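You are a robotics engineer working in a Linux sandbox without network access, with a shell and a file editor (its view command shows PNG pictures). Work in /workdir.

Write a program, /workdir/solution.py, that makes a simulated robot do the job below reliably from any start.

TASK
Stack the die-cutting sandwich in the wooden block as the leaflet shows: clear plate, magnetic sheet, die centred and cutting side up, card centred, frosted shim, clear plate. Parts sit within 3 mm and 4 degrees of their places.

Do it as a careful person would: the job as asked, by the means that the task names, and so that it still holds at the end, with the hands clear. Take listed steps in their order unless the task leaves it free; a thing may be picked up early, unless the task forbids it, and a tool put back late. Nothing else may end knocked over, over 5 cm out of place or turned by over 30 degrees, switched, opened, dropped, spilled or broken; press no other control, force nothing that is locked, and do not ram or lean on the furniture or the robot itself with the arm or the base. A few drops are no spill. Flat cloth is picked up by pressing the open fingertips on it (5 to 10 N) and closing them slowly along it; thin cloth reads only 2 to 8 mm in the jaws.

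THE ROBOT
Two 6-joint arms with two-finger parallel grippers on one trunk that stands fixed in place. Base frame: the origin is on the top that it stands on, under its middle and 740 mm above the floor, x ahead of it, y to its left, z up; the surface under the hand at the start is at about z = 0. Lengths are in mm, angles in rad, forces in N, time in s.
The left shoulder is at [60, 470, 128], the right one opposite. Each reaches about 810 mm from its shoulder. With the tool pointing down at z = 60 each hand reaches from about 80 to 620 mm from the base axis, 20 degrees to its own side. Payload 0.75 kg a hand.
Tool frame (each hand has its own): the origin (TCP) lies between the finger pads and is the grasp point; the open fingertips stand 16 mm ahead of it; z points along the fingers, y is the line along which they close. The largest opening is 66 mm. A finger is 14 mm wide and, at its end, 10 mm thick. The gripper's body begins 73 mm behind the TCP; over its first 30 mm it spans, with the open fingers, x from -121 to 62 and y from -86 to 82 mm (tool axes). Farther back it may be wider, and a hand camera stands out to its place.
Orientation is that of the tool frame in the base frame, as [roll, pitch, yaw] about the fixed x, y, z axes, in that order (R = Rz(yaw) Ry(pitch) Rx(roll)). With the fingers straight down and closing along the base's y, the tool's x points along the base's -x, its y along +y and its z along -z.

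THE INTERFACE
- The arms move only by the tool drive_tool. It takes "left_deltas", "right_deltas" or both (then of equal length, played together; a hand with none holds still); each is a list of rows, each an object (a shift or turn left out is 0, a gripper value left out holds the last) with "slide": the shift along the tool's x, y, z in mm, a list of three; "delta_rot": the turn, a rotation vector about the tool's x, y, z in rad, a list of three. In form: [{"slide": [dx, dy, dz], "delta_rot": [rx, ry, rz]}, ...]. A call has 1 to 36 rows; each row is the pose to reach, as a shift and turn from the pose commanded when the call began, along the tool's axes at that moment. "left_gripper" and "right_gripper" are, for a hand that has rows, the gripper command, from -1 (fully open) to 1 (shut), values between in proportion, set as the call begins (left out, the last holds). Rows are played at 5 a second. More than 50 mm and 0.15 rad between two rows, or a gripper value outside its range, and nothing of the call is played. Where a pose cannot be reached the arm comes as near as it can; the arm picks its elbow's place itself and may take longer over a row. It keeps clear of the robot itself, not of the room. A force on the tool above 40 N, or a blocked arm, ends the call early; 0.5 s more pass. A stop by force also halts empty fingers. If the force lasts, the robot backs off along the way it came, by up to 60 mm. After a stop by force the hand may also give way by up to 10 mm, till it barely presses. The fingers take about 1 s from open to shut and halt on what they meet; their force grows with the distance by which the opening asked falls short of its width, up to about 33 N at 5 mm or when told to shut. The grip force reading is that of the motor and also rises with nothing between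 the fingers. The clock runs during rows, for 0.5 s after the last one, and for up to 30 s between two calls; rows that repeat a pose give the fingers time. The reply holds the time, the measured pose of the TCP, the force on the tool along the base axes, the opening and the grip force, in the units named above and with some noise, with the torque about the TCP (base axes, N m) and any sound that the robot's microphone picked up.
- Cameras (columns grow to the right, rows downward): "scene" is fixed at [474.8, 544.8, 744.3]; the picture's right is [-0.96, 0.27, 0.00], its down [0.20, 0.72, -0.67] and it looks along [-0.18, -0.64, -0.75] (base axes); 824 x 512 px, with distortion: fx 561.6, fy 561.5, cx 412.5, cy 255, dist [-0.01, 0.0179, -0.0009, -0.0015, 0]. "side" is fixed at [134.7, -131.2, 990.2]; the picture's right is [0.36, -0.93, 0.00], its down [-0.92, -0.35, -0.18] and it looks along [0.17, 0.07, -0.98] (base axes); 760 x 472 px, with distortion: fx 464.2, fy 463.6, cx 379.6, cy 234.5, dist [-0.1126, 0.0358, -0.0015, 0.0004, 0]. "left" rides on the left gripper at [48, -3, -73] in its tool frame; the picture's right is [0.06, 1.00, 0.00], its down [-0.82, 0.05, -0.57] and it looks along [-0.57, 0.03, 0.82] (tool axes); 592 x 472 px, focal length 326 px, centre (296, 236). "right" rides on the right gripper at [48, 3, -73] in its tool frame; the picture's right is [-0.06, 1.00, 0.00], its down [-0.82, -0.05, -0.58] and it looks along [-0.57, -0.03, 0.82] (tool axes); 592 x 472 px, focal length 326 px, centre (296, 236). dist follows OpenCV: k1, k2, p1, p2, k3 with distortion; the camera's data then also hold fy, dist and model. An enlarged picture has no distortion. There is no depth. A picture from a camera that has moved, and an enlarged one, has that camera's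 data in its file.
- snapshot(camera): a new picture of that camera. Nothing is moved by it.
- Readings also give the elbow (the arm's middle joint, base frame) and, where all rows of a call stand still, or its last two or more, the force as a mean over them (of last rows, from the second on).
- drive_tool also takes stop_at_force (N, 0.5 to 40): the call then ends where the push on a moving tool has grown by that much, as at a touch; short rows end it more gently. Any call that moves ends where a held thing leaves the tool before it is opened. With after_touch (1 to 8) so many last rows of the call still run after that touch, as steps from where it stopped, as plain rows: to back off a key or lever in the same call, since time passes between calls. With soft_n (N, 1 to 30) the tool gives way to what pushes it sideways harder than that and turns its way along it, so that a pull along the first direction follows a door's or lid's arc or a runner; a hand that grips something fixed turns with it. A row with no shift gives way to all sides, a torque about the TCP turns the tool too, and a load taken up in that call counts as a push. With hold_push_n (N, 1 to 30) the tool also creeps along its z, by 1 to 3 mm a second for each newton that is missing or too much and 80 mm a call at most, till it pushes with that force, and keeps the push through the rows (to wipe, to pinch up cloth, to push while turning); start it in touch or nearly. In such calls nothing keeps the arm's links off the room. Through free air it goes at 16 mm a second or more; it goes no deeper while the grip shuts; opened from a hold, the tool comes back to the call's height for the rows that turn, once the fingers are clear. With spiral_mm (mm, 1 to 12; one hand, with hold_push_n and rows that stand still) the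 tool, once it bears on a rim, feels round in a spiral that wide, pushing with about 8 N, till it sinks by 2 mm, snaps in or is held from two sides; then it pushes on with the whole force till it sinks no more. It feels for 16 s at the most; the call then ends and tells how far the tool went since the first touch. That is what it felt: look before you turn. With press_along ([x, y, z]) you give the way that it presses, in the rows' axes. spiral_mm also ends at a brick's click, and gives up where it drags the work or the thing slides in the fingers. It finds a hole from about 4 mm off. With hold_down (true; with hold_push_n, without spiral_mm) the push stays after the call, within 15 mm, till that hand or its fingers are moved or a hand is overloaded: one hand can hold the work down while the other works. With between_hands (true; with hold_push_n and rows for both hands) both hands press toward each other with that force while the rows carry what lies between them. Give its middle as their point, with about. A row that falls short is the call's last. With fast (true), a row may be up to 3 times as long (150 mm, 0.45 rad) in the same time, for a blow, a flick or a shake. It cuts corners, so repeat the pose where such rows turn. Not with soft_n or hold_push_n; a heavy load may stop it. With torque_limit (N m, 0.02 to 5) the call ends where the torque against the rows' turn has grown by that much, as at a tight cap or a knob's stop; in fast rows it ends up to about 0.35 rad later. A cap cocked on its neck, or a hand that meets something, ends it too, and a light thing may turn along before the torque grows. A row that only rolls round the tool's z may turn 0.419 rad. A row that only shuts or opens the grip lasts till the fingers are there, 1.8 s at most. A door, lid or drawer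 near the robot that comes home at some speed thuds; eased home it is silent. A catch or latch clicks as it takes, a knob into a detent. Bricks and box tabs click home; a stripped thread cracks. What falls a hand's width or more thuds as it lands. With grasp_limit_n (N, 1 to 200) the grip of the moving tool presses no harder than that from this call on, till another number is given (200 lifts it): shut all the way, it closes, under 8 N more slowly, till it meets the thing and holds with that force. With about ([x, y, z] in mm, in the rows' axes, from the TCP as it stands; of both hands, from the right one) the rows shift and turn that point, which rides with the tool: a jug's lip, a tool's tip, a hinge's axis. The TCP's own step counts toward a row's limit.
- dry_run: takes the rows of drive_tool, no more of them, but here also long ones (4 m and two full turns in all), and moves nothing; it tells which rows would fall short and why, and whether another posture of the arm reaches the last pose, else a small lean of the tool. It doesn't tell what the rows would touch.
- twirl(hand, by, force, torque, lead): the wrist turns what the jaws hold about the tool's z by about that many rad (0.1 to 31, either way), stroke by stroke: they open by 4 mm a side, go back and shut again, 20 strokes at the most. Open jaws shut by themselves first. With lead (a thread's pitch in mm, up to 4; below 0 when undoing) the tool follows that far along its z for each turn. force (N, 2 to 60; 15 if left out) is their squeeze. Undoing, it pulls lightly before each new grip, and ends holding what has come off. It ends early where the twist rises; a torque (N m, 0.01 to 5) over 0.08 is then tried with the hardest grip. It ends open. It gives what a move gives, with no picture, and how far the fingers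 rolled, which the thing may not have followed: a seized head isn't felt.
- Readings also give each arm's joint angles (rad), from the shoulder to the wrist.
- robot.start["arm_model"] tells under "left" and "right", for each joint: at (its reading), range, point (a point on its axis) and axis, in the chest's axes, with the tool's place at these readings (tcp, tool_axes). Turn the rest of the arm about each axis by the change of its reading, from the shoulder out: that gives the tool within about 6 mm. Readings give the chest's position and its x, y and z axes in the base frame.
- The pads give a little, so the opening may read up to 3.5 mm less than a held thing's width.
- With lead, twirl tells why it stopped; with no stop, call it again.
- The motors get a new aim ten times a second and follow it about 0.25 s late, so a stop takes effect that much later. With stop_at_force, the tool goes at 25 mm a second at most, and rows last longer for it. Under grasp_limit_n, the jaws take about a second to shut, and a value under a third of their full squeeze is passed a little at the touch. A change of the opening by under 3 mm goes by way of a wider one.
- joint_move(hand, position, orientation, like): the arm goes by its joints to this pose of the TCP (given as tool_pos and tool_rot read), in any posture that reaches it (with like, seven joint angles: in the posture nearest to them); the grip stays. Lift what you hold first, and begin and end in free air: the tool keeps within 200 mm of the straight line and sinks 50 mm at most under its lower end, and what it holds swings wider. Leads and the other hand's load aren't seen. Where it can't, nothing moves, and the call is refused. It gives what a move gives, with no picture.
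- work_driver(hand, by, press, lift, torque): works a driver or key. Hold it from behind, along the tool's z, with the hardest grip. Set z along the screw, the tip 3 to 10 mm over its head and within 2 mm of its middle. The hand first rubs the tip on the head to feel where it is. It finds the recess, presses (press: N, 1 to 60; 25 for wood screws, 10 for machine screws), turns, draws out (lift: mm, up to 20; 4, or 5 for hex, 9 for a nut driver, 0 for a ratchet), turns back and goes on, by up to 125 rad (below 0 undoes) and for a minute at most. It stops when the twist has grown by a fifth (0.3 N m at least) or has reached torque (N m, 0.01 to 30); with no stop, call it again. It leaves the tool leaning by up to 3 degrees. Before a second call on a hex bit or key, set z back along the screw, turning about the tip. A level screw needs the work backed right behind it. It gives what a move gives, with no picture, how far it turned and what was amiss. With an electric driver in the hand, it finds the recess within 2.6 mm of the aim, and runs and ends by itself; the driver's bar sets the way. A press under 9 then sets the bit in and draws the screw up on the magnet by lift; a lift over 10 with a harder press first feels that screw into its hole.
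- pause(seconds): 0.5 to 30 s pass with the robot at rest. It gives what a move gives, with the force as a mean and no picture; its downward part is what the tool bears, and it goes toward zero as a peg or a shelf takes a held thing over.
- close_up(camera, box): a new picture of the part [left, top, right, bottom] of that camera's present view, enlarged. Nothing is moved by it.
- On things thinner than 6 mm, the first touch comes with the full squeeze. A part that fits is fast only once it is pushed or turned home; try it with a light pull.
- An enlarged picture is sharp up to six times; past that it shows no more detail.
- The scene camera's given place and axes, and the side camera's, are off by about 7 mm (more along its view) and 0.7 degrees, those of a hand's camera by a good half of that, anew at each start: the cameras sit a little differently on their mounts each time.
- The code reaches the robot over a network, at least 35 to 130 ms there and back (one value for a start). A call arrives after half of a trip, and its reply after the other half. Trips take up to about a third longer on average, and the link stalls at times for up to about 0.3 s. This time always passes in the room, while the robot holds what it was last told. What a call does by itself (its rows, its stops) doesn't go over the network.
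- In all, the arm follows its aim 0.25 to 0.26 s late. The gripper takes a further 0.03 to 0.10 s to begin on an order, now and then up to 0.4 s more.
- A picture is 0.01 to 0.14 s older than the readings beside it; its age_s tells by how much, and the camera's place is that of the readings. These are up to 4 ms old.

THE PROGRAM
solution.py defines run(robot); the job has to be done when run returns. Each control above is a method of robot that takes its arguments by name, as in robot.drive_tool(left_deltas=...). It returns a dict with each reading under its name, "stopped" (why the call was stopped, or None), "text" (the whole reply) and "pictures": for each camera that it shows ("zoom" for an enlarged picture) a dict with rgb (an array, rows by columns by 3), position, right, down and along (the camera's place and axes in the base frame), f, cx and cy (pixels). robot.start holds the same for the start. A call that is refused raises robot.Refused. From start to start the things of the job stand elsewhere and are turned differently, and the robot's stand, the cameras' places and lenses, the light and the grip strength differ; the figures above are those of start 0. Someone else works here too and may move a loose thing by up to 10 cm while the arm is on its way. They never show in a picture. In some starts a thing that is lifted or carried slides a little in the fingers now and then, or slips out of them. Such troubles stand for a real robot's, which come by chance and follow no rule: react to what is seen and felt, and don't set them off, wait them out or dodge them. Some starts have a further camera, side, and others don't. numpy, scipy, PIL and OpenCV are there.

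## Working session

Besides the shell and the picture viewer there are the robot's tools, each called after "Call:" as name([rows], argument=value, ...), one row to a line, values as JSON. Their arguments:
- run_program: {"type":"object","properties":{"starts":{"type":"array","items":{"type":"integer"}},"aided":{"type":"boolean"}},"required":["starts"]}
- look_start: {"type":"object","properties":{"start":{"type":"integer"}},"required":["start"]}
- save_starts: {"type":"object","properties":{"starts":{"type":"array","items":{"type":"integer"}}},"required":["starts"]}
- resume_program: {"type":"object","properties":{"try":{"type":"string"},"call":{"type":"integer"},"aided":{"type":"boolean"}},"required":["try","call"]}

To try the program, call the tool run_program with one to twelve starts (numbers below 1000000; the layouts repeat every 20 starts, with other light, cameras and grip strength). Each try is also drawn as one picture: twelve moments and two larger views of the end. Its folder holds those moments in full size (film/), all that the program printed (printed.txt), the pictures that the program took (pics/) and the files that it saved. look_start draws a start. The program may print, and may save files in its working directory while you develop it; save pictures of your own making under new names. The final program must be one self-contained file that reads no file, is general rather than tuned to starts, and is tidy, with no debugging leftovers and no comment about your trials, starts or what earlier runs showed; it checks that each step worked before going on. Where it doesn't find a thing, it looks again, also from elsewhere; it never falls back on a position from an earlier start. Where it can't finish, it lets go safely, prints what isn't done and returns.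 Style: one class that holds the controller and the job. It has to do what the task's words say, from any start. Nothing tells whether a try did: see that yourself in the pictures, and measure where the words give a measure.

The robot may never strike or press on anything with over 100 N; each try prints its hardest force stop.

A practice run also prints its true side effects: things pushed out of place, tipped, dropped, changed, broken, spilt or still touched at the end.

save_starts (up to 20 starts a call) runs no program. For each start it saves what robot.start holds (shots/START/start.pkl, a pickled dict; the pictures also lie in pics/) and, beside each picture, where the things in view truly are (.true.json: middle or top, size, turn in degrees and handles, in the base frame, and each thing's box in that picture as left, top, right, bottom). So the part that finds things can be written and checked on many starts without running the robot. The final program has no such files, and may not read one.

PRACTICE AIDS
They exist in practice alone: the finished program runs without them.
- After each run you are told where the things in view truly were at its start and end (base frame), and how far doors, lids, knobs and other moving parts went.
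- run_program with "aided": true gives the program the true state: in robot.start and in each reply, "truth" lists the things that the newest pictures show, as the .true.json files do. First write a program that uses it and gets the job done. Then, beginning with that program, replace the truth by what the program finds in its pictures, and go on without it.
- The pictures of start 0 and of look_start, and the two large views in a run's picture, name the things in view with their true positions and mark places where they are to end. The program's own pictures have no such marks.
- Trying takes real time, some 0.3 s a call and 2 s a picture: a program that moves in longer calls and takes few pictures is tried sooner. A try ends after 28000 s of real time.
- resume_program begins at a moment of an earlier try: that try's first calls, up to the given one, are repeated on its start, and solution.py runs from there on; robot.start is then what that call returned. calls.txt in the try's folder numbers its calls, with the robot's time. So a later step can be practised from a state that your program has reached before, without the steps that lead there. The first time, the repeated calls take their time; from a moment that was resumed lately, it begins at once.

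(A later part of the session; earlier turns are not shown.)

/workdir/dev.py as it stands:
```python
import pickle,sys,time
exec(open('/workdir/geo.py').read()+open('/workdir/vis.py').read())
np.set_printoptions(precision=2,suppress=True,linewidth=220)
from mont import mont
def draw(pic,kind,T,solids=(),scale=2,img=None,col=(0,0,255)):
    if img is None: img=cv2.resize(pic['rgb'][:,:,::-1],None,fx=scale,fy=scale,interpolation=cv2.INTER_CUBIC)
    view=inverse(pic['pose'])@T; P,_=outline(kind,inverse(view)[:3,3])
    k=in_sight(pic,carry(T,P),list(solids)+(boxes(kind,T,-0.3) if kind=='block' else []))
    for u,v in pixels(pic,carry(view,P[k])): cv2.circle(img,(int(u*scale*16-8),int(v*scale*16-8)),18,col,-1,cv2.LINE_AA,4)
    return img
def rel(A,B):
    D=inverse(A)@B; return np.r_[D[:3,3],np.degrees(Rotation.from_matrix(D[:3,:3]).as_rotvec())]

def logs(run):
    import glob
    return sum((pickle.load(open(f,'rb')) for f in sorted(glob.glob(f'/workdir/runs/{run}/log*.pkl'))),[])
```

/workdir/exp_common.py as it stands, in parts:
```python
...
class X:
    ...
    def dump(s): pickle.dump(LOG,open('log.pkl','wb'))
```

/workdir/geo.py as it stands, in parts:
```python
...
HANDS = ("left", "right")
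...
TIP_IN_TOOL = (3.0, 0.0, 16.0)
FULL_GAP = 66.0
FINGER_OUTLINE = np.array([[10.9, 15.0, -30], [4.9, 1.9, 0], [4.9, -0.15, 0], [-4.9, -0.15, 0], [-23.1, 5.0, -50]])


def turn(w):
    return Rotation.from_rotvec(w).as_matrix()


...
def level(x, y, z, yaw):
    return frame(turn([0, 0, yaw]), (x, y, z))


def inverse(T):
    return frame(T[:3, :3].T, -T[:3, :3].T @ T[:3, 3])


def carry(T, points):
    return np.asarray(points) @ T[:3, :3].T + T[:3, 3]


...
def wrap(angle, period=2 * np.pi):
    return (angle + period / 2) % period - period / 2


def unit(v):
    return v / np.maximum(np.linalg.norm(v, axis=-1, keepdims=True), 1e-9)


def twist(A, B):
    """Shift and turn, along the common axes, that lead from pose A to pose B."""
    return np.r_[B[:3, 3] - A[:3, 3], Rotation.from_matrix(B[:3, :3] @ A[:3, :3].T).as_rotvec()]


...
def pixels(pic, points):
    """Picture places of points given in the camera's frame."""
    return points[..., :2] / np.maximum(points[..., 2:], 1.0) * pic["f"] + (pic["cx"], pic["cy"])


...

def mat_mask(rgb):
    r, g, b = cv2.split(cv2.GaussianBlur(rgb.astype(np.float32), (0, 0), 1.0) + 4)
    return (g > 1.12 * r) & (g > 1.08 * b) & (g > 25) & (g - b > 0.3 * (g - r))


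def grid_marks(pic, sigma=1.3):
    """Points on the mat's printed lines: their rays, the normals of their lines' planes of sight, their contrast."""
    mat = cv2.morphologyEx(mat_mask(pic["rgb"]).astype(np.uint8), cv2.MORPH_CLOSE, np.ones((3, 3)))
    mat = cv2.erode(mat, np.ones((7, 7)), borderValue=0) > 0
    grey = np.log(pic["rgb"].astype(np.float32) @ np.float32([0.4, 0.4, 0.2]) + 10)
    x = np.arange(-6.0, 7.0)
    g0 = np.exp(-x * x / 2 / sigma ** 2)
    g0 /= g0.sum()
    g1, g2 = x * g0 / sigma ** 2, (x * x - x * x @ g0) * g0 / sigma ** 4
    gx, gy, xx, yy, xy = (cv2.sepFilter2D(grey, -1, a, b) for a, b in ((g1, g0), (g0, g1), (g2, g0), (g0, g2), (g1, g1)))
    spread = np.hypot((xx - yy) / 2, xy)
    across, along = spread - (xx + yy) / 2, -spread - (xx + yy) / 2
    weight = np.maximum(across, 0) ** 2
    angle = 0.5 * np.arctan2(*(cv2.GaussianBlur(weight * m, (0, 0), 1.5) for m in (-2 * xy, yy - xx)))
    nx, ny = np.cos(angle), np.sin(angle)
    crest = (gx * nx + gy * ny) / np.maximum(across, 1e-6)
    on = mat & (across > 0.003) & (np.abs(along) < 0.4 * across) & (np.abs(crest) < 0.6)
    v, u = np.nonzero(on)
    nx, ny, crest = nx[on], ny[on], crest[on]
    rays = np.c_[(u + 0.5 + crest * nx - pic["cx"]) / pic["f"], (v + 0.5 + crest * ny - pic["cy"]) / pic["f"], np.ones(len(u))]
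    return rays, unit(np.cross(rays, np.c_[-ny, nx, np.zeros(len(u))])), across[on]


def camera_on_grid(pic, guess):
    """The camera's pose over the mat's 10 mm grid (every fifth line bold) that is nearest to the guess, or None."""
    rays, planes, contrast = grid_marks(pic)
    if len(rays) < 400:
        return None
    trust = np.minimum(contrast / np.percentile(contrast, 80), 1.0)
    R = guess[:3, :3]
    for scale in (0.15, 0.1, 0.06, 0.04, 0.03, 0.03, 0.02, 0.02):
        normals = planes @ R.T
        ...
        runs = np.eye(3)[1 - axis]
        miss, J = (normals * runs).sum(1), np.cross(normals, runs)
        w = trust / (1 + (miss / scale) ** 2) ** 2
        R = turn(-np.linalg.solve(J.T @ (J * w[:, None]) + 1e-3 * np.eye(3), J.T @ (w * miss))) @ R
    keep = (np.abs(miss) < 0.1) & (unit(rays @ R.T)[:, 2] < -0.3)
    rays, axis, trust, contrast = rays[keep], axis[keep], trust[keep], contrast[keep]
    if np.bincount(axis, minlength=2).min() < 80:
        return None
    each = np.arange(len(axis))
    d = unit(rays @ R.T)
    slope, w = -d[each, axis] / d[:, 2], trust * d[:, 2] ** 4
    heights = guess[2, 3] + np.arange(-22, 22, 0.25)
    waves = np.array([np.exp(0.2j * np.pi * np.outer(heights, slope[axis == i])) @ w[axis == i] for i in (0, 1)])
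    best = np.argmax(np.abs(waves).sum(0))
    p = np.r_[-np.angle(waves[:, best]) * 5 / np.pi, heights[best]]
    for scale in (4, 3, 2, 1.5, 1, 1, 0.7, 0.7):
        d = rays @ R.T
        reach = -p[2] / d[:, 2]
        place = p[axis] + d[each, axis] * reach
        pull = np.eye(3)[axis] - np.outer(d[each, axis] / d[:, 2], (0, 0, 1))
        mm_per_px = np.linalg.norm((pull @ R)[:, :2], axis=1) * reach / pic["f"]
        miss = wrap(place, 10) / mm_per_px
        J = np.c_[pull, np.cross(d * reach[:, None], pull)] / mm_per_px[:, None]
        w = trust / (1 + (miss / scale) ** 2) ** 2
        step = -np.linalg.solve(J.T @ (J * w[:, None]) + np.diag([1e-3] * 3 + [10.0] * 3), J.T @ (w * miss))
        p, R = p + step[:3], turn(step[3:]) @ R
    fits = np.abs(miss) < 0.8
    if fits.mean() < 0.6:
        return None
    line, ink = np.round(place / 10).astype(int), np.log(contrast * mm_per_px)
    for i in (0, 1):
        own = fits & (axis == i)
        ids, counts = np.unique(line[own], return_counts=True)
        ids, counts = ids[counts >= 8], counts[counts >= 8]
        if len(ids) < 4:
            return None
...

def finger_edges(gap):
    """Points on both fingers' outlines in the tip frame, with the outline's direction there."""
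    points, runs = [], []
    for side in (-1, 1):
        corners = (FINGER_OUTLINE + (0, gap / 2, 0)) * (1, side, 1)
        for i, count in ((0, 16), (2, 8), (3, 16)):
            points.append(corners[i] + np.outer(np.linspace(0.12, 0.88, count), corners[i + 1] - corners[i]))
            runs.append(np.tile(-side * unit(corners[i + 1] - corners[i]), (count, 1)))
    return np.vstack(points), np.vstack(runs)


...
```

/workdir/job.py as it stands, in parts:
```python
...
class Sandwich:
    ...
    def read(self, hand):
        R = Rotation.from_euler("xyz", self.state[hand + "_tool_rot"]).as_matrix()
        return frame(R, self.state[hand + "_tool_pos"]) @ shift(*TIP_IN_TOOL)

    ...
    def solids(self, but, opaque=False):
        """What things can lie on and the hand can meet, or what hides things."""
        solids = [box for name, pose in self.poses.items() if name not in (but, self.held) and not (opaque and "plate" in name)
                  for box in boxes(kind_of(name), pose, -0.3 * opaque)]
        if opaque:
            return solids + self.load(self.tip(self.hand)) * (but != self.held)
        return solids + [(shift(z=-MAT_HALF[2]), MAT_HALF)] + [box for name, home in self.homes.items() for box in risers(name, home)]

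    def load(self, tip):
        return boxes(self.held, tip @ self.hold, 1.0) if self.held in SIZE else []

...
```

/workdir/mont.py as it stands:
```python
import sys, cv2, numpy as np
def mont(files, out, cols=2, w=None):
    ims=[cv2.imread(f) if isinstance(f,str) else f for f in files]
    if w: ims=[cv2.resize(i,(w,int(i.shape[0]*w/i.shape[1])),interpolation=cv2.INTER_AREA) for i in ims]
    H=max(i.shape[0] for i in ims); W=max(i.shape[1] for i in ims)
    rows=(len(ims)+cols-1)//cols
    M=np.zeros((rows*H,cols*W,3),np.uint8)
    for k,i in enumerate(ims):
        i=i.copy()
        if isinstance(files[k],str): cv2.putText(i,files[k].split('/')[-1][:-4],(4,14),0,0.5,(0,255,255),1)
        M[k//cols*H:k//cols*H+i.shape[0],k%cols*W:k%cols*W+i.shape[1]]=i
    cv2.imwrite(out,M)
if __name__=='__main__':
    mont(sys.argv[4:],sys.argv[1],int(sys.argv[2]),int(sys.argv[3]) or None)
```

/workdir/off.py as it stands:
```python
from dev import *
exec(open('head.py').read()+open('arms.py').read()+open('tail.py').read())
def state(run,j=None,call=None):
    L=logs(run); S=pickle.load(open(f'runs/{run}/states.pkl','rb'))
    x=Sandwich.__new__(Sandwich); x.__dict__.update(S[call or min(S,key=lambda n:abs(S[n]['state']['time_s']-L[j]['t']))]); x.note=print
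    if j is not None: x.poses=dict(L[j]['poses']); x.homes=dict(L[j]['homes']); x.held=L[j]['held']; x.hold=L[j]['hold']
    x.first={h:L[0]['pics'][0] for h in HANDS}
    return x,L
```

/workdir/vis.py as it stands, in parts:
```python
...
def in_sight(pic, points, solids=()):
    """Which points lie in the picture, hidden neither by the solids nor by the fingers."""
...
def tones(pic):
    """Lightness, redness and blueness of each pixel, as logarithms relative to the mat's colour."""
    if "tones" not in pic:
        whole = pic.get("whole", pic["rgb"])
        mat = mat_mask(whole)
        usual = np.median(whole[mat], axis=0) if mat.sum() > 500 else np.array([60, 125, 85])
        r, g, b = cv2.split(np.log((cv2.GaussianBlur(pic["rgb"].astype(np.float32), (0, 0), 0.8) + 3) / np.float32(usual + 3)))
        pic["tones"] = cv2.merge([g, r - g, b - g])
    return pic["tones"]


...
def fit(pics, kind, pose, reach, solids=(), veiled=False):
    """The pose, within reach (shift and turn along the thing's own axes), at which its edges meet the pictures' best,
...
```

View /workdir/tmp/j1.png

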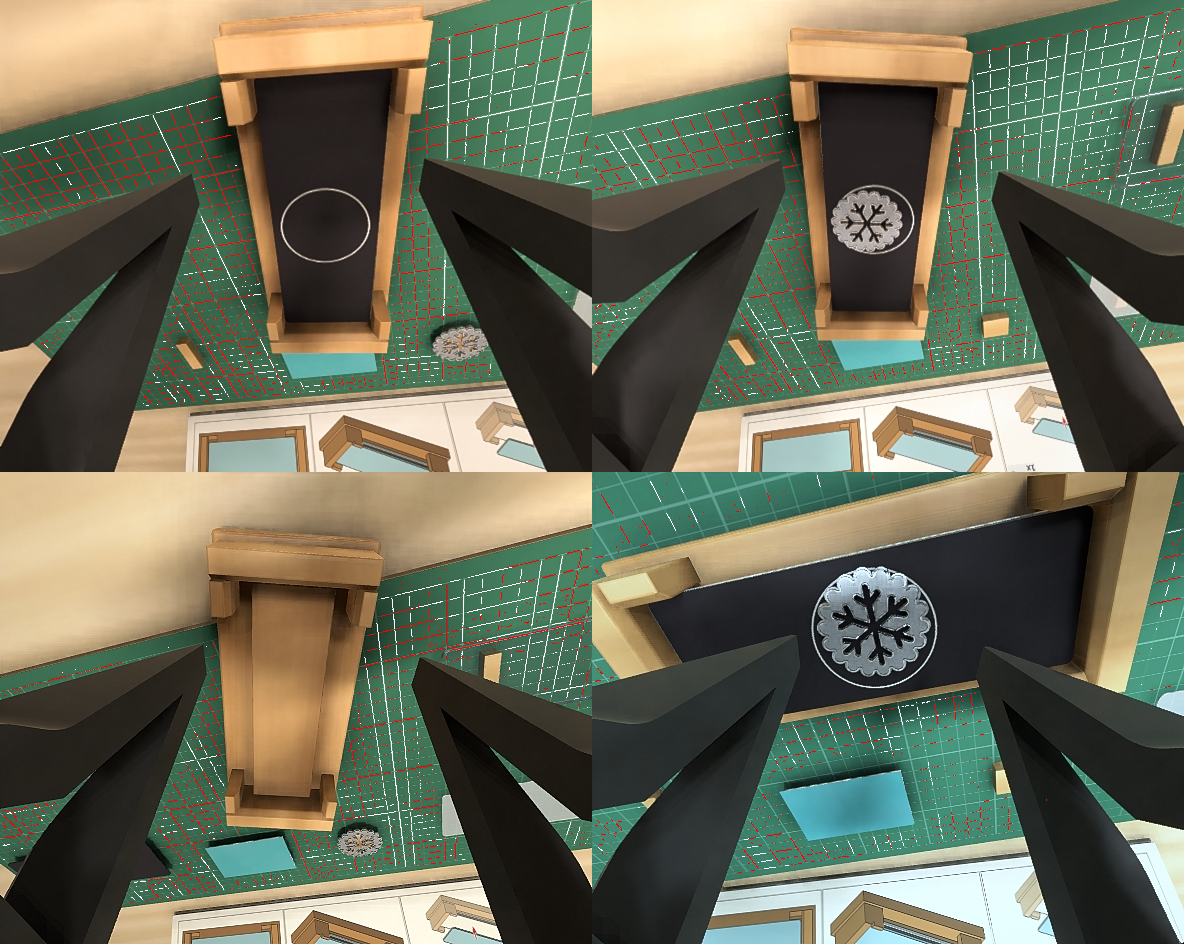

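```bash
cd /workdir; cp geo.py geo_v5.py; cp vis.py vis_v5.py; cp head.py head_v5.py; cp arms.py arms_v5.py; cp tail.py tail_v5.py
cat > t35.py <<'E'
from dev import *
import glob
# mat colour statistics over starts and cameras
for run in sorted(glob.glob('runs/035_*')+glob.glob('runs/036_*')+glob.glob('runs/033_*')):
    try: L=logs(run[5:])
    except Exception: continue
    out=[]
    for h in HANDS:
        ls=[l for l in L if l['hand']==h and l['pics'][0]['sure']]
        if not ls: continue
        p=ls[0]['pics'][0]
        P=np.mgrid[-140:140:4,-300:300:4,0:1].reshape(3,-1).T.astype(float); P=P[in_sight(p,P)]
        uv=pixels(p,carry(inverse(p['pose']),P)).astype(int); c=p['rgb'][uv[:,1],uv[:,0]].astype(float)+4
        k=c[:,1]>1.2*c[:,0]; c=c[k]; m=np.median(c,0)
        out.append('%s %s g/r %.2f g/b %.2f (p5 %.2f) mask %.2f'%(h[0],m.astype(int),m[1]/m[0],m[1]/m[2],np.percentile(c[:,1]/c[:,2],8),mat_mask(p['rgb'])[uv[k,1],uv[k,0]].mean()))
    print(run[5:],*out)
E
python t35.py | sed 's/  */ /g'
```

```text
033_start11 l [ 65 116 94] g/r 1.78 g/b 1.23 (p5 0.99) mask 0.91 r [ 65 111 89] g/r 1.71 g/b 1.25 (p5 1.16) mask 0.93
033_start12 l [ 73 134 104] g/r 1.84 g/b 1.29 (p5 1.17) mask 0.94 r [ 83 138 105] g/r 1.66 g/b 1.31 (p5 1.22) mask 0.93
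033_start14 l [ 61 100 74] g/r 1.64 g/b 1.35 (p5 1.26) mask 0.98
033_start15 l [ 74 122 94] g/r 1.65 g/b 1.30 (p5 1.18) mask 0.94 r [ 78 137 108] g/r 1.76 g/b 1.27 (p5 1.18) mask 0.96
033_start16 l [ 73 125 91] g/r 1.71 g/b 1.37 (p5 1.13) mask 0.92 r [ 83 137 97] g/r 1.65 g/b 1.41 (p5 1.28) mask 0.96
033_start17 l [ 73 127 94] g/r 1.74 g/b 1.35 (p5 1.24) mask 0.95 r [ 82 136 101] g/r 1.66 g/b 1.35 (p5 1.24) mask 0.94
033_start19 l [ 70 130 102] g/r 1.86 g/b 1.27 (p5 1.17) mask 0.94 r [ 71 125 97] g/r 1.76 g/b 1.29 (p5 1.19) mask 0.98
033_start4 l [ 73 128 98] g/r 1.75 g/b 1.31 (p5 1.09) mask 0.91 r [ 84 138 99] g/r 1.64 g/b 1.39 (p5 1.26) mask 0.98
033_start5 l [ 74 128 96] g/r 1.73 g/b 1.33 (p5 1.24) mask 0.94 r [ 87 146 108] g/r 1.68 g/b 1.35 (p5 1.21) mask 0.94
033_start8 l [ 64 111 88] g/r 1.73 g/b 1.26 (p5 1.18) mask 1.00 r [ 78 130 99] g/r 1.67 g/b 1.31 (p5 1.21) mask 0.98
033_start9
035_start100 l [ 63 106 78] g/r 1.68 g/b 1.36 (p5 1.27) mask 0.96 r [ 76 124 90] g/r 1.63 g/b 1.38 (p5 1.30) mask 0.96
035_start101 l [ 60 105 83] g/r 1.75 g/b 1.27 (p5 1.17) mask 0.96 r [ 61 108 87] g/r 1.77 g/b 1.24 (p5 1.15) mask 0.96
035_start102 l [ 78 130 102] g/r 1.67 g/b 1.27 (p5 1.20) mask 0.96 r [ 84 148 118] g/r 1.76 g/b 1.25 (p5 1.17) mask 0.96
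035_start103 l [ 85 129 92] g/r 1.52 g/b 1.40 (p5 1.30) mask 0.97 r [113 180 134] g/r 1.59 g/b 1.34 (p5 1.24) mask 0.96
035_start104 l [ 69 121 95] g/r 1.75 g/b 1.27 (p5 1.18) mask 0.96 r [ 70 126 99] g/r 1.80 g/b 1.27 (p5 1.17) mask 0.96
035_start105 l [ 74 122 87] g/r 1.65 g/b 1.40 (p5 1.29) mask 0.96 r [ 85 140 104] g/r 1.65 g/b 1.35 (p5 1.26) mask 0.96
035_start106 l [58 97 73] g/r 1.67 g/b 1.33 (p5 1.22) mask 0.96 r [ 68 113 84] g/r 1.66 g/b 1.35 (p5 1.23) mask 0.96
035_start107 l [ 81 135 98] g/r 1.67 g/b 1.38 (p5 1.26) mask 0.96 r [ 95 149 106] g/r 1.57 g/b 1.41 (p5 1.31) mask 0.96
035_start108 l [ 71 115 83] g/r 1.62 g/b 1.39 (p5 1.28) mask 0.96 r [ 79 131 97] g/r 1.66 g/b 1.35 (p5 1.25) mask 0.96
035_start109 l [ 70 118 90] g/r 1.69 g/b 1.31 (p5 1.22) mask 0.96 r [ 68 116 89] g/r 1.71 g/b 1.30 (p5 1.22) mask 0.96
035_start114 l [ 73 134 115] g/r 1.84 g/b 1.17 (p5 1.09) mask 0.65 r [ 77 137 115] g/r 1.78 g/b 1.19 (p5 1.12) mask 0.90
035_start115 l [ 64 109 82] g/r 1.70 g/b 1.33 (p5 1.24) mask 0.96 r [ 73 130 101] g/r 1.78 g/b 1.29 (p5 1.20) mask 0.96
036_start200 l [ 76 128 99] g/r 1.68 g/b 1.29 (p5 1.20) mask 0.96 r [ 98 162 126] g/r 1.65 g/b 1.29 (p5 1.20) mask 0.96
036_start204 l [ 69 120 91] g/r 1.74 g/b 1.32 (p5 1.21) mask 0.96 r [102 162 123] g/r 1.59 g/b 1.32 (p5 1.24) mask 0.96
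036_start209 l [ 60 113 92] g/r 1.88 g/b 1.23 (p5 1.15) mask 0.94 r [ 78 129 96] g/r 1.65 g/b 1.34 (p5 1.23) mask 0.96
036_start212 l [ 60 108 86] g/r 1.80 g/b 1.26 (p5 1.18) mask 0.96 r [ 75 130 101] g/r 1.73 g/b 1.29 (p5 1.19) mask 0.96
036_start214 l [ 66 110 87] g/r 1.67 g/b 1.26 (p5 1.20) mask 0.96 r [ 81 135 104] g/r 1.67 g/b 1.30 (p5 1.19) mask 0.96
036_start215 l [ 77 133 109] g/r 1.73 g/b 1.22 (p5 1.14) mask 0.95 r [ 66 112 87] g/r 1.70 g/b 1.29 (p5 1.18) mask 0.96
036_start216 l [ 63 126 107] g/r 2.00 g/b 1.18 (p5 1.10) mask 0.70 r [ 81 136 106] g/r 1.68 g/b 1.28 (p5 1.20) mask 0.96
036_start217 l [ 70 121 97] g/r 1.73 g/b 1.25 (p5 1.17) mask 0.95 r [ 91 145 110] g/r 1.59 g/b 1.32 (p5 1.23) mask 0.96
```

```bash
cd /workdir; python - <<'E'
s=open('geo.py').read()
a=s.index('def mat_mask'); b=s.index('def grid_marks')
s=s[:a]+'''def mat_colour(rgb):
    r, g, b = cv2.split(rgb.astype(np.float32) + 4)
    green = (g > 1.3 * r) & (g > 1.04 * b) & (g > 40)
    return np.median(rgb[green], axis=0) if green.sum() > 500 else MAT_COLOUR


def mat_mask(rgb):
    """Where the mat shows, whatever the camera's colour cast."""
    r, g, b = cv2.split((cv2.GaussianBlur(rgb.astype(np.float32), (0, 0), 1.0) + 4) * MAT_COLOUR / mat_colour(rgb))
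    return (g > 1.12 * r) & (g > 1.08 * b) & (g > 25) & (g - b > 0.3 * (g - r))


'''+s[b:]
s=s.replace('FULL_GAP = 66.0\n','FULL_GAP = 66.0\nMAT_COLOUR = np.array([70, 125, 92])\n')
a=s.index('    each = np.arange(len(axis))'); b=s.index('    for scale in (4, 3, 2')
s=s[:a]+'''    each = np.arange(len(axis))
    w = trust * unit(rays @ R.T)[:, 2] ** 4
    turns = turn(np.mgrid[-6:7, -6:7, -4:5].reshape(3, -1).T * 0.012) @ R
    heights, slopes = guess[2, 3] + np.arange(-22, 22, 0.5), np.arange(-400, 401) / 200
    counts = [np.bincount(np.rint(np.clip(-200 * d[each, axis] / d[:, 2], -400, 400)).astype(int) + 400 + 801 * axis, w, 1602)
              for d in (rays @ each_turn.T for each_turn in turns)]
    waves = np.reshape(counts, (-1, 2, 801)) @ np.exp(0.2j * np.pi * np.outer(slopes, heights))
    k, best = np.unravel_index(np.argmax(np.abs(waves).sum(1)), (len(turns), len(heights)))
    p, R = np.r_[-np.angle(waves[k, :, best]) * 5 / np.pi, heights[best]], turns[k]
'''+s[b:]
s=s.replace("    for scale in (4, 3, 2, 1.5, 1, 1, 0.7, 0.7):","    for scale in (2, 1.5, 1.5, 1, 1, 1, 0.7, 0.7, 0.7, 0.7):")
open('geo.py','w').write(s)
s=open('vis.py').read()
s=s.replace('''        whole = pic.get("whole", pic["rgb"])
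        mat = mat_mask(whole)
        usual = np.median(whole[mat], axis=0) if mat.sum() > 500 else np.array([60, 125, 85])
''','''        usual = mat_colour(pic.get("whole", pic["rgb"]))
''')
open('vis.py','w').write(s)
E
cat > t36.py <<'E'
from dev import *
import glob,re
src=open('geo.py').read()
f=src[src.index('def camera_on_grid'):src.index('def finger_edges')]
f=f.replace("    if fits.mean() < 0.6:","    INFO[:]=[len(rays),fits.mean(),np.sqrt(np.diag(np.linalg.inv(J.T@(J*w[:,None]))))*(1,1,1,57.3,57.3,57.3)*np.sqrt(len(rays)/50)*0.3]\n    if fits.mean() < 0.6:")
exec(f); INFO=[]
for run in sys.argv[1:]:
    L=logs(run); print(run); t0=time.time()
    for k,l in enumerate(L[:62]):
        p=l['pics'][0]; INFO[:]=[0,0,np.zeros(6)]
        T=camera_on_grid(p,p['pose'])
        d=None if T is None else twist(p['pose']@inverse(p['mount']),T@inverse(p['mount']))*(1,1,1,57.3,57.3,57.3)
        if T is None or not p['sure'] or np.abs(d/(1,1,1,.4,.4,.4)).max()>0.5 or INFO[1]<0.7: print(' ',k,l['who'].split()[-1][:5],p['sure'],d,INFO[0],round(INFO[1],2),INFO[2])
    print('  time',(time.time()-t0)/62)
E
python t36.py 036_start200 036_start204 036_start209 036_start212 036_start215 036_start216 | sed 's/  */ /g; s/\[ /[/g'
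```

```text
036_start200
 20 carry False [2.44 -0.31 1.22 0.88 -0.33 -0.84] 3500 0.96 [0.24 0.18 0.25 0.06 0.09 0.04]
 23 view False [-1.23 -1.21 2.23 0.06 -0.2 -0.22] 6486 0.96 [0.2 0.29 0.14 0.06 0.06 0.03]
 51 pick False [-0.37 0.01 -0.31 0.03 -0.16 0.17] 6872 0.96 [0.1 0.18 0.08 0.05 0.04 0.02]
 time 0.6566983576743833
036_start204
 0 overv True [0.78 4.2 -1.55 -1.33 0.26 -0.02] 8816 0.91 [0.7 0.32 0.33 0.07 0.13 0.03]
 4 view False [-3.54 -4.65 0.95 -1.91 0.82 -0.04] 5178 0.91 [0.22 0.27 0.28 0.05 0.07 0.04]
 10 view False [4.99 2. -1.53 -1.24 -0.87 1.05] 5220 0.9 [0.18 0.27 0.17 0.05 0.06 0.03]
 20 view False [4.06 1.59 -0.93 -0.93 -0.74 0.99] 5126 0.92 [0.21 0.26 0.25 0.05 0.07 0.04]
 22 view False [-1.52 -1.09 0.53 -0.48 0.33 0.12] 4032 0.94 [0.22 0.28 0.27 0.05 0.07 0.04]
 23 hover False [-4.06 -2.29 1.28 0.42 0.69 -0.78] 4650 0.92 [0.12 0.24 0.14 0.05 0.05 0.04]
 24 pick False [-4.11 -2.39 1.71 0.48 0.58 -0.71] 3653 0.92 [0.1 0.22 0.12 0.05 0.05 0.04]
 25 view False [-1.06 -0.6 0.08 -0.29 0.1 0.06] 5016 0.92 [0.22 0.26 0.27 0.04 0.07 0.04]
 29 view False [-1.49 -1.42 0.1 -0.48 0.36 0.02] 4825 0.9 [0.22 0.28 0.27 0.05 0.07 0.04]
 30 view False [-2.51 -1.66 0.53 -0.74 0.59 -0.03] 4139 0.94 [0.21 0.29 0.27 0.05 0.06 0.04]
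 32 view False [-2.3 -1.68 0.4 -0.76 0.42 0.01] 4399 0.93 [0.21 0.27 0.25 0.05 0.07 0.04]
 43 view False [-0.41 -0.3 0.42 -0. -0.12 -0.11] 4708 0.92 [0.23 0.28 0.27 0.05 0.07 0.04]
 45 view False [-2.21 -1.53 0.2 -0.95 0.26 0.01] 4447 0.94 [0.21 0.27 0.25 0.05 0.07 0.04]
 56 view False [6.59 1.71 -0.98 -1.58 -1.09 1.27] 5105 0.92 [0.19 0.3 0.23 0.05 0.06 0.04]
 59 view False [-1.55 -1.43 0.44 -0.48 0.34 0.05] 4692 0.93 [0.22 0.28 0.27 0.04 0.07 0.04]
 60 view False [-1.6 -1.41 0.96 -0.64 0.39 0.04] 4798 0.93 [0.21 0.29 0.25 0.05 0.06 0.04]
 time 0.5947960422885034
036_start209
 19 view False [0.52 -0.7 0.32 0.47 0.2 -0.27] 6365 0.98 [0.16 0.28 0.12 0.06 0.05 0.03]
 29 view False [0.35 -0.38 -0.32 -0.52 -0.21 0.41] 6859 0.97 [0.16 0.29 0.13 0.06 0.05 0.03]
 36 view False [2.14 0.12 0.93 -0.36 -0.1 0.47] 6771 0.97 [0.15 0.28 0.13 0.06 0.05 0.03]
 40 carry False [1.39 -0.97 -0.06 -0.95 -1.91 0.74] 5847 0.97 [0.13 0.21 0.08 0.05 0.05 0.02]
 43 carry False [0.4 0.2 -0.08 0.01 0.2 0.12] 6086 0.98 [0.12 0.21 0.08 0.05 0.04 0.02]
 46 view False [1.4 0.24 0.31 -0.18 -0.44 0.37] 7246 0.97 [0.16 0.29 0.13 0.06 0.05 0.03]
 48 view False [-1.4 -0.81 -0.93 -0.73 -0.59 0.61] 6651 0.97 [0.19 0.26 0.2 0.05 0.06 0.04]
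 52 carry False [-1.07 -1.47 -0.82 -0.67 -1.09 0.96] 6640 0.96 [0.12 0.21 0.08 0.05 0.05 0.02]
 55 carry False [0.23 0.42 -0.05 0.02 0.14 0.11] 6730 0.96 [0.12 0.21 0.08 0.05 0.05 0.02]
 57 view False [1.73 -0.08 0.45 -0.24 -0.33 0.25] 6165 0.97 [0.17 0.3 0.12 0.06 0.05 0.03]
 58 carry False [0.6 0.06 0.56 -0.06 0.02 0.01] 6760 0.96 [0.12 0.21 0.08 0.05 0.05 0.02]
 60 sight False [-0.38 -0.13 -0.15 0.05 0.02 -0.04] 6276 0.94 [0.09 0.17 0.08 0.05 0.04 0.02]
 61 view False [1.28 -0.24 0.23 -0.27 -0.27 0.29] 6915 0.99 [0.16 0.29 0.13 0.06 0.05 0.03]
 time 0.5049159257642685
036_start212
 21 sight False [0.21 0.21 0.44 0.03 0.03 0.08] 2632 0.9 [0.18 0.16 0.16 0.05 0.06 0.03]
 24 sight True [0.55 -0.84 0.98 1.04 0.51 -0.07] 2617 0.89 [0.21 0.18 0.16 0.05 0.07 0.03]
 37 sight False [0.29 -0.22 -0.02 0. -0.18 0.11] 2101 0.85 [0.21 0.18 0.18 0.05 0.07 0.04]
 time 0.5703359650027368
036_start215
 1 overv False [4.55 0.97 0.03 0.54 0.14 -0.68] 6750 0.89 [0.68 0.34 0.4 0.08 0.12 0.04]
 25 sight False [0.37 -0.02 -0.19 0.1 -0.07 0.07] 2424 0.93 [0.2 0.16 0.19 0.05 0.07 0.04]
 26 sight False [0.43 0.15 -0.28 0.04 -0. 0.1 ] 2529 0.93 [0.18 0.15 0.18 0.05 0.07 0.03]
 28 hover False [0.53 -0.2 -0.3 -0.01 -0.04 0.05] 3503 0.93 [0.2 0.18 0.14 0.04 0.07 0.03]
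 29 pick False [0.62 0.01 -0.03 -0.01 -0.03 0.06] 3301 0.94 [0.18 0.15 0.18 0.04 0.07 0.03]
 30 carry True [0.2 -0.29 0.22 0.28 0.18 -0.01] 2792 0.95 [0.19 0.17 0.13 0.04 0.06 0.03]
 31 sight False [0.75 0. 0.38 0.35 0.1 0.03] 2440 0.95 [0.2 0.16 0.16 0.05 0.06 0.03]
 32 sight False [0.75 -0.11 -0.1 0.29 0.12 0.16] 2429 0.92 [0.19 0.15 0.18 0.05 0.07 0.03]
 34 hover False [0.81 0.1 0.03 -0.09 0.01 0.01] 3557 0.94 [0.2 0.18 0.14 0.04 0.07 0.03]
 35 pick False [1.07 -0.05 -0.04 -0.02 -0.05 0.1 ] 3256 0.93 [0.19 0.15 0.17 0.04 0.07 0.04]
 36 carry True [1.05 -1.46 1.44 1.51 0.94 -0.06] 2759 0.95 [0.2 0.17 0.14 0.04 0.06 0.03]
 37 sight True [0.97 -1.18 1.4 1.4 0.93 -0.07] 2575 0.95 [0.21 0.17 0.17 0.05 0.07 0.03]
 38 sight True [0.04 -0.17 0.08 0.21 0.07 -0. ] 2648 0.92 [0.19 0.15 0.18 0.05 0.07 0.03]
 time 0.5082282827746484
036_start216
 23 carry False [-1.22 -0.28 0.84 0.34 -0.02 -0.09] 2888 0.96 [0.18 0.16 0.13 0.04 0.06 0.02]
 24 sight False [-1.17 -0.21 1.17 0.33 0.1 -0.07] 2568 0.94 [0.19 0.16 0.17 0.05 0.07 0.03]
 25 sight False [-1.33 -0.26 1.19 0.32 0.11 -0.01] 2803 0.93 [0.16 0.14 0.16 0.05 0.06 0.03]
 27 hover False [-0.42 -0.56 0.48 -0.17 -0.1 0.06] 3960 0.95 [0.18 0.17 0.13 0.04 0.06 0.02]
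 28 pick False [-0.19 -0.7 0.36 -0.2 -0.08 0.13] 3559 0.96 [0.16 0.15 0.16 0.05 0.06 0.03]
 29 carry False [-0.42 -0.61 0.24 -0.2 -0.03 0.03] 3424 0.95 [0.17 0.15 0.12 0.04 0.06 0.02]
 30 sight False [-0.22 -0.62 0.29 -0.17 -0.04 0.12] 2885 0.95 [0.17 0.15 0.15 0.04 0.06 0.03]
 31 sight False [-0.04 -0.59 0.31 -0.08 -0.03 0.08] 2780 0.93 [0.16 0.14 0.16 0.05 0.06 0.03]
 33 hover False [-0.51 -0.73 0.14 -0.04 -0. 0.08] 3620 0.95 [0.18 0.19 0.15 0.05 0.06 0.03]
 34 pick False [-0.46 -0.66 0.38 -0.08 -0.01 0.1 ] 3331 0.94 [0.17 0.16 0.18 0.05 0.06 0.03]
 35 carry False [-0.53 -0.67 0.37 -0.14 0.01 -0.04] 3236 0.95 [0.18 0.16 0.12 0.04 0.06 0.02]
 36 sight False [-0.53 -0.56 0.39 -0.13 0.07 0.11] 2619 0.95 [0.19 0.16 0.15 0.04 0.06 0.03]
 37 sight False [-0.35 -0.53 0.41 -0.02 -0.02 0.09] 2518 0.93 [0.17 0.15 0.17 0.05 0.06 0.03]
 39 view False [0.67 0.26 -0.07 -0.16 -0.03 -0.26] 8199 0.95 [0.32 0.16 0.16 0.05 0.1 0.03]
 43 sight True [0.7 0.39 0.2 -0.39 0.54 -0.17] 6941 0.96 [0.19 0.08 0.07 0.03 0.06 0.02]
 46 view True [0.49 0.55 0.24 -0.38 0.33 -0.07] 10330 0.87 [0.27 0.13 0.12 0.04 0.08 0.03]
 time 0.5713545776182606
```

```bash
cd /workdir; sed -i 's/if fits.mean() < 0.6:/if fits.mean() < 0.72:/' geo.py; cat > t37.py <<'E'
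from off import *
import glob
data=[]
for run in sys.argv[1:]:
    L=logs(run); S=pickle.load(open(f'runs/{run}/states.pkl','rb'))
    for k,l in enumerate(L[:66]):
        if 'sight_in' not in l['who']: continue
        p=l['pics'][0]; T=camera_on_grid(p,p['pose'])
        if T is None: print('no grid',run,k); continue
        D=T@inverse(p['pose'])
        for q in l['pics']: q['pose']=D@q['pose']
        b=l['board']; W=inverse(level(*b['centre'][:2],9,wrap(np.radians(b['yaw']),np.pi/2)))
        t=[t for t in l['things'] if 'block' in t['name']]
        if not t: continue
        l['true']=W@level(*t[0]['centre'][:2],9,np.radians(t[0]['yaw'])); l['tip']=D@l['tip']; l['run']=run; l['k']=k
        data.append(l)
pickle.dump(data,open('tmp/sight.pkl','wb')); print(len(data))
E
python t37.py 036_start200 036_start204 036_start209 036_start212 036_start215 036_start216 036_start217 036_start214
cat > t38.py <<'E'
from off import *
data=pickle.load(open('tmp/sight.pkl','rb'))
for l in data[::2]:
    x=Sandwich.__new__(Sandwich); x.poses=l['poses']; x.held=l['held']; x.hold=l['hold']; x.hand=l['hand']; x.tip=lambda h:l['tip']; x.homes=l['homes']
    B=l['true']; so=x.solids('block',opaque=True)
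    a,sa=fit(l['pics'],'block',B,(3,3,0,0,0,0.02),so)
    w,sw=fit(l['pics'],'block',B@level(6,-5,0,0.04),(12,12,0,0,0,0.1),so)
    j,sj=fit(l['pics'],'block',B@level(8,0,0,0),(3,3,0,0,0,0.02),so)
    j2,sj2=fit(l['pics'],'block',B@level(0,8,0,0),(3,3,0,0,0,0.02),so)
    print(l['run'][9:],l['k'],l['held'],rel(B,a)[[0,1,5]],'%.2f'%sa,'wide',rel(a,w)[[0,1,5]],'%.2f'%sw,'junk %.2f %.2f'%(sj,sj2),rel(a,j)[0].round(),rel(a,j2)[1].round())
E
python t38.py | sed 's/  */ /g; s/\[ /[/g'
```

```text
152
200 7 lower plate [0.39 0.18 0.29] 0.72 wide [0.01 -0.03 0.02] 0.72 junk 0.40 0.50 5.0 6.0
200 14 magnet [0.11 0.12 0.32] 0.81 wide [0.03 -0.01 0.01] 0.81 junk 0.07 0.43 5.0 6.0
200 21 die [0.49 0.21 0.37] 0.53 wide [-0.01 0. 0. ] 0.53 junk 0.38 0.41 11.0 7.0
200 27 die [0.38 0.19 0.32] 0.66 wide [0.01 -0.02 0.02] 0.66 junk 0.50 0.36 6.0 9.0
200 30 die [0.33 0.19 0.3 ] 0.52 wide [-0.11 -0.3 0.25] 0.67 junk 0.52 0.38 7.0 9.0
200 36 die [-0.29 0.3 0.3 ] 0.62 wide [0.01 0.01 0. ] 0.61 junk 0.43 0.33 6.0 9.0
200 39 die [0.23 0.55 0.31] 0.55 wide [-0. -0. -0.] 0.55 junk 0.50 0.33 6.0 10.0
200 46 card [0.83 0.06 0.33] 0.80 wide [-0. -0. 0.01] 0.80 junk 0.42 0.46 11.0 6.0
200 53 card [0.65 0.02 0.17] 0.79 wide [-0.01 -0.14 0.11] 0.80 junk 0.41 0.44 11.0 6.0
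200 60 shim [0.4 0.21 0.03] 0.87 wide [0.03 0.03 -0.03] 0.87 junk 0.84 0.43 0.0 6.0
204 9 lower plate [0.17 -0.24 0.68] 0.74 wide [0.41 1.16 -1.02] 0.76 junk 0.43 0.36 12.0 10.0
204 13 lower plate [0.51 0.46 0.81] 0.66 wide [0.18 1.4 -1.16] 0.68 junk 0.38 0.34 11.0 7.0
204 16 lower plate [0.33 1.25 -0.15] 0.67 wide [0.11 0.38 -0.29] 0.65 junk 0.30 0.37 11.0 7.0
204 19 lower plate [-0.55 1.11 -0.94] 0.65 wide [0.02 -0. -0. ] 0.65 junk 0.33 0.40 12.0 5.0
209 8 lower plate [-0.02 -0.31 -0.07] 0.82 wide [-0.01 -0.02 -0.01] 0.81 junk 0.51 0.33 11.0 6.0
209 11 lower plate [0. -0.24 -0.13] 0.80 wide [0. -0.02 -0.01] 0.79 junk 0.51 0.36 11.0 6.0
209 18 magnet [0.14 0.03 -0.39] 0.89 wide [0.02 -0.06 -0.05] 0.90 junk 0.28 0.54 11.0 6.0
209 25 die [-0.35 0.2 -0.45] 0.50 wide [13.97 1.28 -0.32] 0.20 junk 0.50 0.00 8.0 9.0
209 28 die [-0.31 0.22 -0.48] 0.50 wide [13.78 1.4 -0.55] 0.60 junk 0.50 0.00 7.0 9.0
209 35 card [-0.24 0. -0.47] 0.75 wide [0. -0.04 -0.04] 0.76 junk 0.32 0.41 9.0 6.0
209 42 shim [-0.21 0.04 -0.45] 0.84 wide [-0.01 0.02 0.02] 0.83 junk 0.34 0.50 11.0 6.0
209 45 shim [-0.25 0.09 -0.4 ] 0.81 wide [0. -0.01 -0.01] 0.81 junk 0.34 0.47 11.0 6.0
209 54 upper plate [0.18 -0.01 -0.48] 0.76 wide [0. -0.02 -0.01] 0.74 junk 0.25 0.35 9.0 6.0
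209 59 upper plate [0.07 -0.06 -0.42] 0.52 wide [-0.02 0.01 0.01] 0.52 junk 0.23 0.33 9.0 6.0
212 7 lower plate [-0.75 0.18 -0.01] 0.89 wide [-0. 0.01 0.01] 0.89 junk 0.40 0.41 11.0 6.0
212 14 magnet [-0.79 0.27 0.05] 1.00 wide [-0. 0.02 0.02] 1.00 junk 0.29 0.32 11.0 6.0
212 21 die [-0.75 0.29 -0.02] 0.79 wide [0.08 -5.54 1.11] 0.47 junk 0.52 0.33 11.0 9.0
212 25 die [-0.66 0.27 -0.01] 0.77 wide [5.74 -2.58 -2.04] 0.40 junk 0.37 0.25 11.0 9.0
212 37 die [-0.7 -2.31 -0.59] 0.10 wide [6.12 0.49 -0.51] 0.10 junk 0.00 0.17 6.0 12.0
212 40 die [-0.88 -1.38 -1.41] 0.50 wide [6.25 0.14 -0.06] 0.30 junk 0.10 0.36 12.0 11.0
212 43 die [-1.63 -1.78 -0.99] 0.40 wide [12.77 -2.47 2.34] 0.61 junk 0.61 0.18 13.0 12.0
212 46 die [-0.8 1.02 -0.78] 0.50 wide [12.16 -5.54 1.16] 0.37 junk 0.00 0.20 12.0 8.0
212 49 die [0.4 1.08 -0.81] 0.45 wide [12.84 -5.37 1.15] 0.51 junk 0.40 0.30 6.0 8.0
212 56 card [0.64 0.95 -0.79] 0.55 wide [0.01 0.25 -0.19] 0.56 junk 0.47 0.27 11.0 6.0
212 59 card [0.06 0.26 -0.97] 0.66 wide [-0.01 0.18 -0.12] 0.67 junk 0.40 0.34 11.0 6.0
212 62 card [0.24 0.35 -0.93] 0.61 wide [-0. 0.18 -0.13] 0.63 junk 0.39 0.32 11.0 6.0
215 9 lower plate [-0.04 0.19 0. ] 0.82 wide [0. -0. -0.] 0.80 junk 0.44 0.66 13.0 6.0
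215 12 lower plate [-0.31 -0.05 0.03] 0.82 wide [-0. 0. 0.] 0.80 junk 0.42 0.54 13.0 6.0
215 19 magnet [-0.61 -0.14 0.19] 0.87 wide [0. -0. -0.] 0.87 junk 0.53 0.45 11.0 6.0
215 26 die [-0.91 -3.26 -0.64] 0.00 wide [6.46 0.17 -0.13] 0.00 junk 0.00 0.00 6.0 12.0
215 32 die [-0.48 -2.66 -0.91] 0.00 wide [6.19 -0.08 0.1 ] 0.00 junk 0.00 0.33 6.0 12.0
215 38 die [0.01 0.87 -0.32] 0.69 wide [6.69 -3.42 -0.42] 0.00 junk 0.00 0.35 7.0 8.0
215 45 card [0.73 0.05 0.33] 0.86 wide [0.01 -0.09 0.06] 0.86 junk 0.39 0.41 11.0 6.0
215 52 shim [0.65 -0.02 0.37] 0.93 wide [0. -0. 0.] 0.94 junk 0.38 0.49 11.0 6.0
215 59 upper plate [0.59 0.12 0.33] 0.82 wide [-0. -0. 0.] 0.81 junk 0.46 0.38 11.0 6.0
216 8 lower plate [0.31 -0.83 0. ] 0.80 wide [0. 0.02 0.01] 0.80 junk 0.44 0.43 13.0 6.0
216 11 lower plate [0.43 0.08 -0.15] 0.83 wide [0.01 0.01 0.01] 0.83 junk 0.45 0.60 13.0 6.0
216 18 magnet [0.14 -0.13 0.42] 0.87 wide [0.01 0.04 0.03] 0.88 junk 0.30 0.58 12.0 6.0
216 25 die [0.44 0.06 0.49] 0.62 wide [6.09 -2.64 -2.08] 0.40 junk 0.53 0.27 6.0 9.0
216 31 die [0.42 0.05 0.5 ] 0.57 wide [6.3 -3.65 -1.06] 0.00 junk 0.47 0.32 6.0 9.0
216 37 die [0.27 -2.47 -0.24] 0.10 wide [10.26 2.58 -2.36] 0.40 junk 0.60 0.33 7.0 12.0
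216 44 card [0.43 1.25 0.27] 0.86 wide [0.02 0.05 -0.04] 0.88 junk 0.48 0.39 11.0 6.0
216 52 shim [0.54 1.1 0.4 ] 0.87 wide [-0. -0.01 0.01] 0.87 junk 0.23 0.45 8.0 6.0
216 55 shim [0.54 1.09 0.4 ] 0.89 wide [-0. -0.02 0.02] 0.89 junk 0.33 0.48 11.0 6.0
216 62 upper plate [0.51 1.16 0.35] 0.95 wide [-0. -0.03 0.02] 0.95 junk 0.35 0.47 11.0 6.0
217 8 lower plate [-0.9 0.56 -0.4 ] 0.78 wide [0.01 -0. -0. ] 0.80 junk 0.47 0.37 13.0 6.0
217 15 magnet [-0.49 0.83 -0.34] 0.88 wide [-0. 0.01 0.01] 0.88 junk 0.58 0.57 11.0 6.0
217 22 die [-1.07 0.6 -0.44] 0.62 wide [14.24 -5.27 0.95] 0.50 junk 0.00 0.00 7.0 9.0
217 25 die [-0.46 -2.45 -1.36] 0.00 wide [13.47 -2.03 1.9 ] 0.30 junk 0.00 0.00 7.0 12.0
217 28 die [-0.49 -2.58 -1.35] 0.00 wide [13.44 -0.99 1. ] 0.00 junk 0.00 0.00 7.0 12.0
217 31 die [-1.04 0.6 -0.45] 0.55 wide [13.87 -5.39 1. ] 0.30 junk 0.00 0.05 7.0 9.0
217 37 die [-0.11 1.67 -1.49] 0.76 wide [13.53 -5.4 1.06] 0.00 junk 0.44 0.00 6.0 8.0
217 44 card [-0.4 0.44 -0.45] 0.90 wide [-0. -0. 0.] 0.88 junk 0.61 0.58 12.0 6.0
217 51 shim [-0.1 0.42 -0.45] 0.86 wide [0. -0.01 0.01] 0.84 junk 0.45 0.53 11.0 6.0
217 60 upper plate [-0.64 0.55 -0.49] 0.59 wide [0.01 0.04 -0.02] 0.59 junk 0.46 0.39 11.0 6.0
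214 7 lower plate [0.93 0.29 0.08] 0.61 wide [0.01 -0. -0. ] 0.61 junk 0.41 0.34 11.0 5.0
214 14 magnet [0.96 0.3 0.09] 0.98 wide [11.02 -0.09 -0.06] 0.32 junk 0.33 0.36 11.0 6.0
214 17 magnet [1.1 0.25 0.11] 0.97 wide [-0. -0. -0.] 0.97 junk 0.42 0.42 11.0 6.0
214 24 die [1.13 0.2 -0.04] 0.70 wide [6.16 -6.22 0.16] 0.43 junk 0.34 0.10 6.0 9.0
214 30 die [0.02 0.25 -0.02] 0.78 wide [-0. 0. 0.] 0.78 junk 0.40 0.11 11.0 9.0
214 33 die [0.01 0.25 -0.03] 0.79 wide [0.01 0. -0. ] 0.79 junk 0.43 0.03 11.0 9.0
214 40 card [0.09 0.31 0.2 ] 0.89 wide [-0. 0.08 0.06] 0.86 junk 0.34 0.41 9.0 6.0
214 47 shim [0.47 0.31 0.03] 0.50 wide [-0.03 0.01 -0. ] 0.53 junk 0.23 0.18 8.0 6.0
214 54 upper plate [-0.19 -0.09 0.09] 0.58 wide [0.1 0.46 -0.32] 0.59 junk 0.31 0.40 10.0 6.0
214 57 upper plate [-0.04 0.11 0.06] 0.77 wide [-0. 0.01 -0.01] 0.77 junk 0.35 0.32 11.0 6.0
214 60 upper plate [-0.01 -0.22 0.33] 0.74 wide [-0. 0. 0.] 0.73 junk 0.36 0.41 9.0 6.0
```

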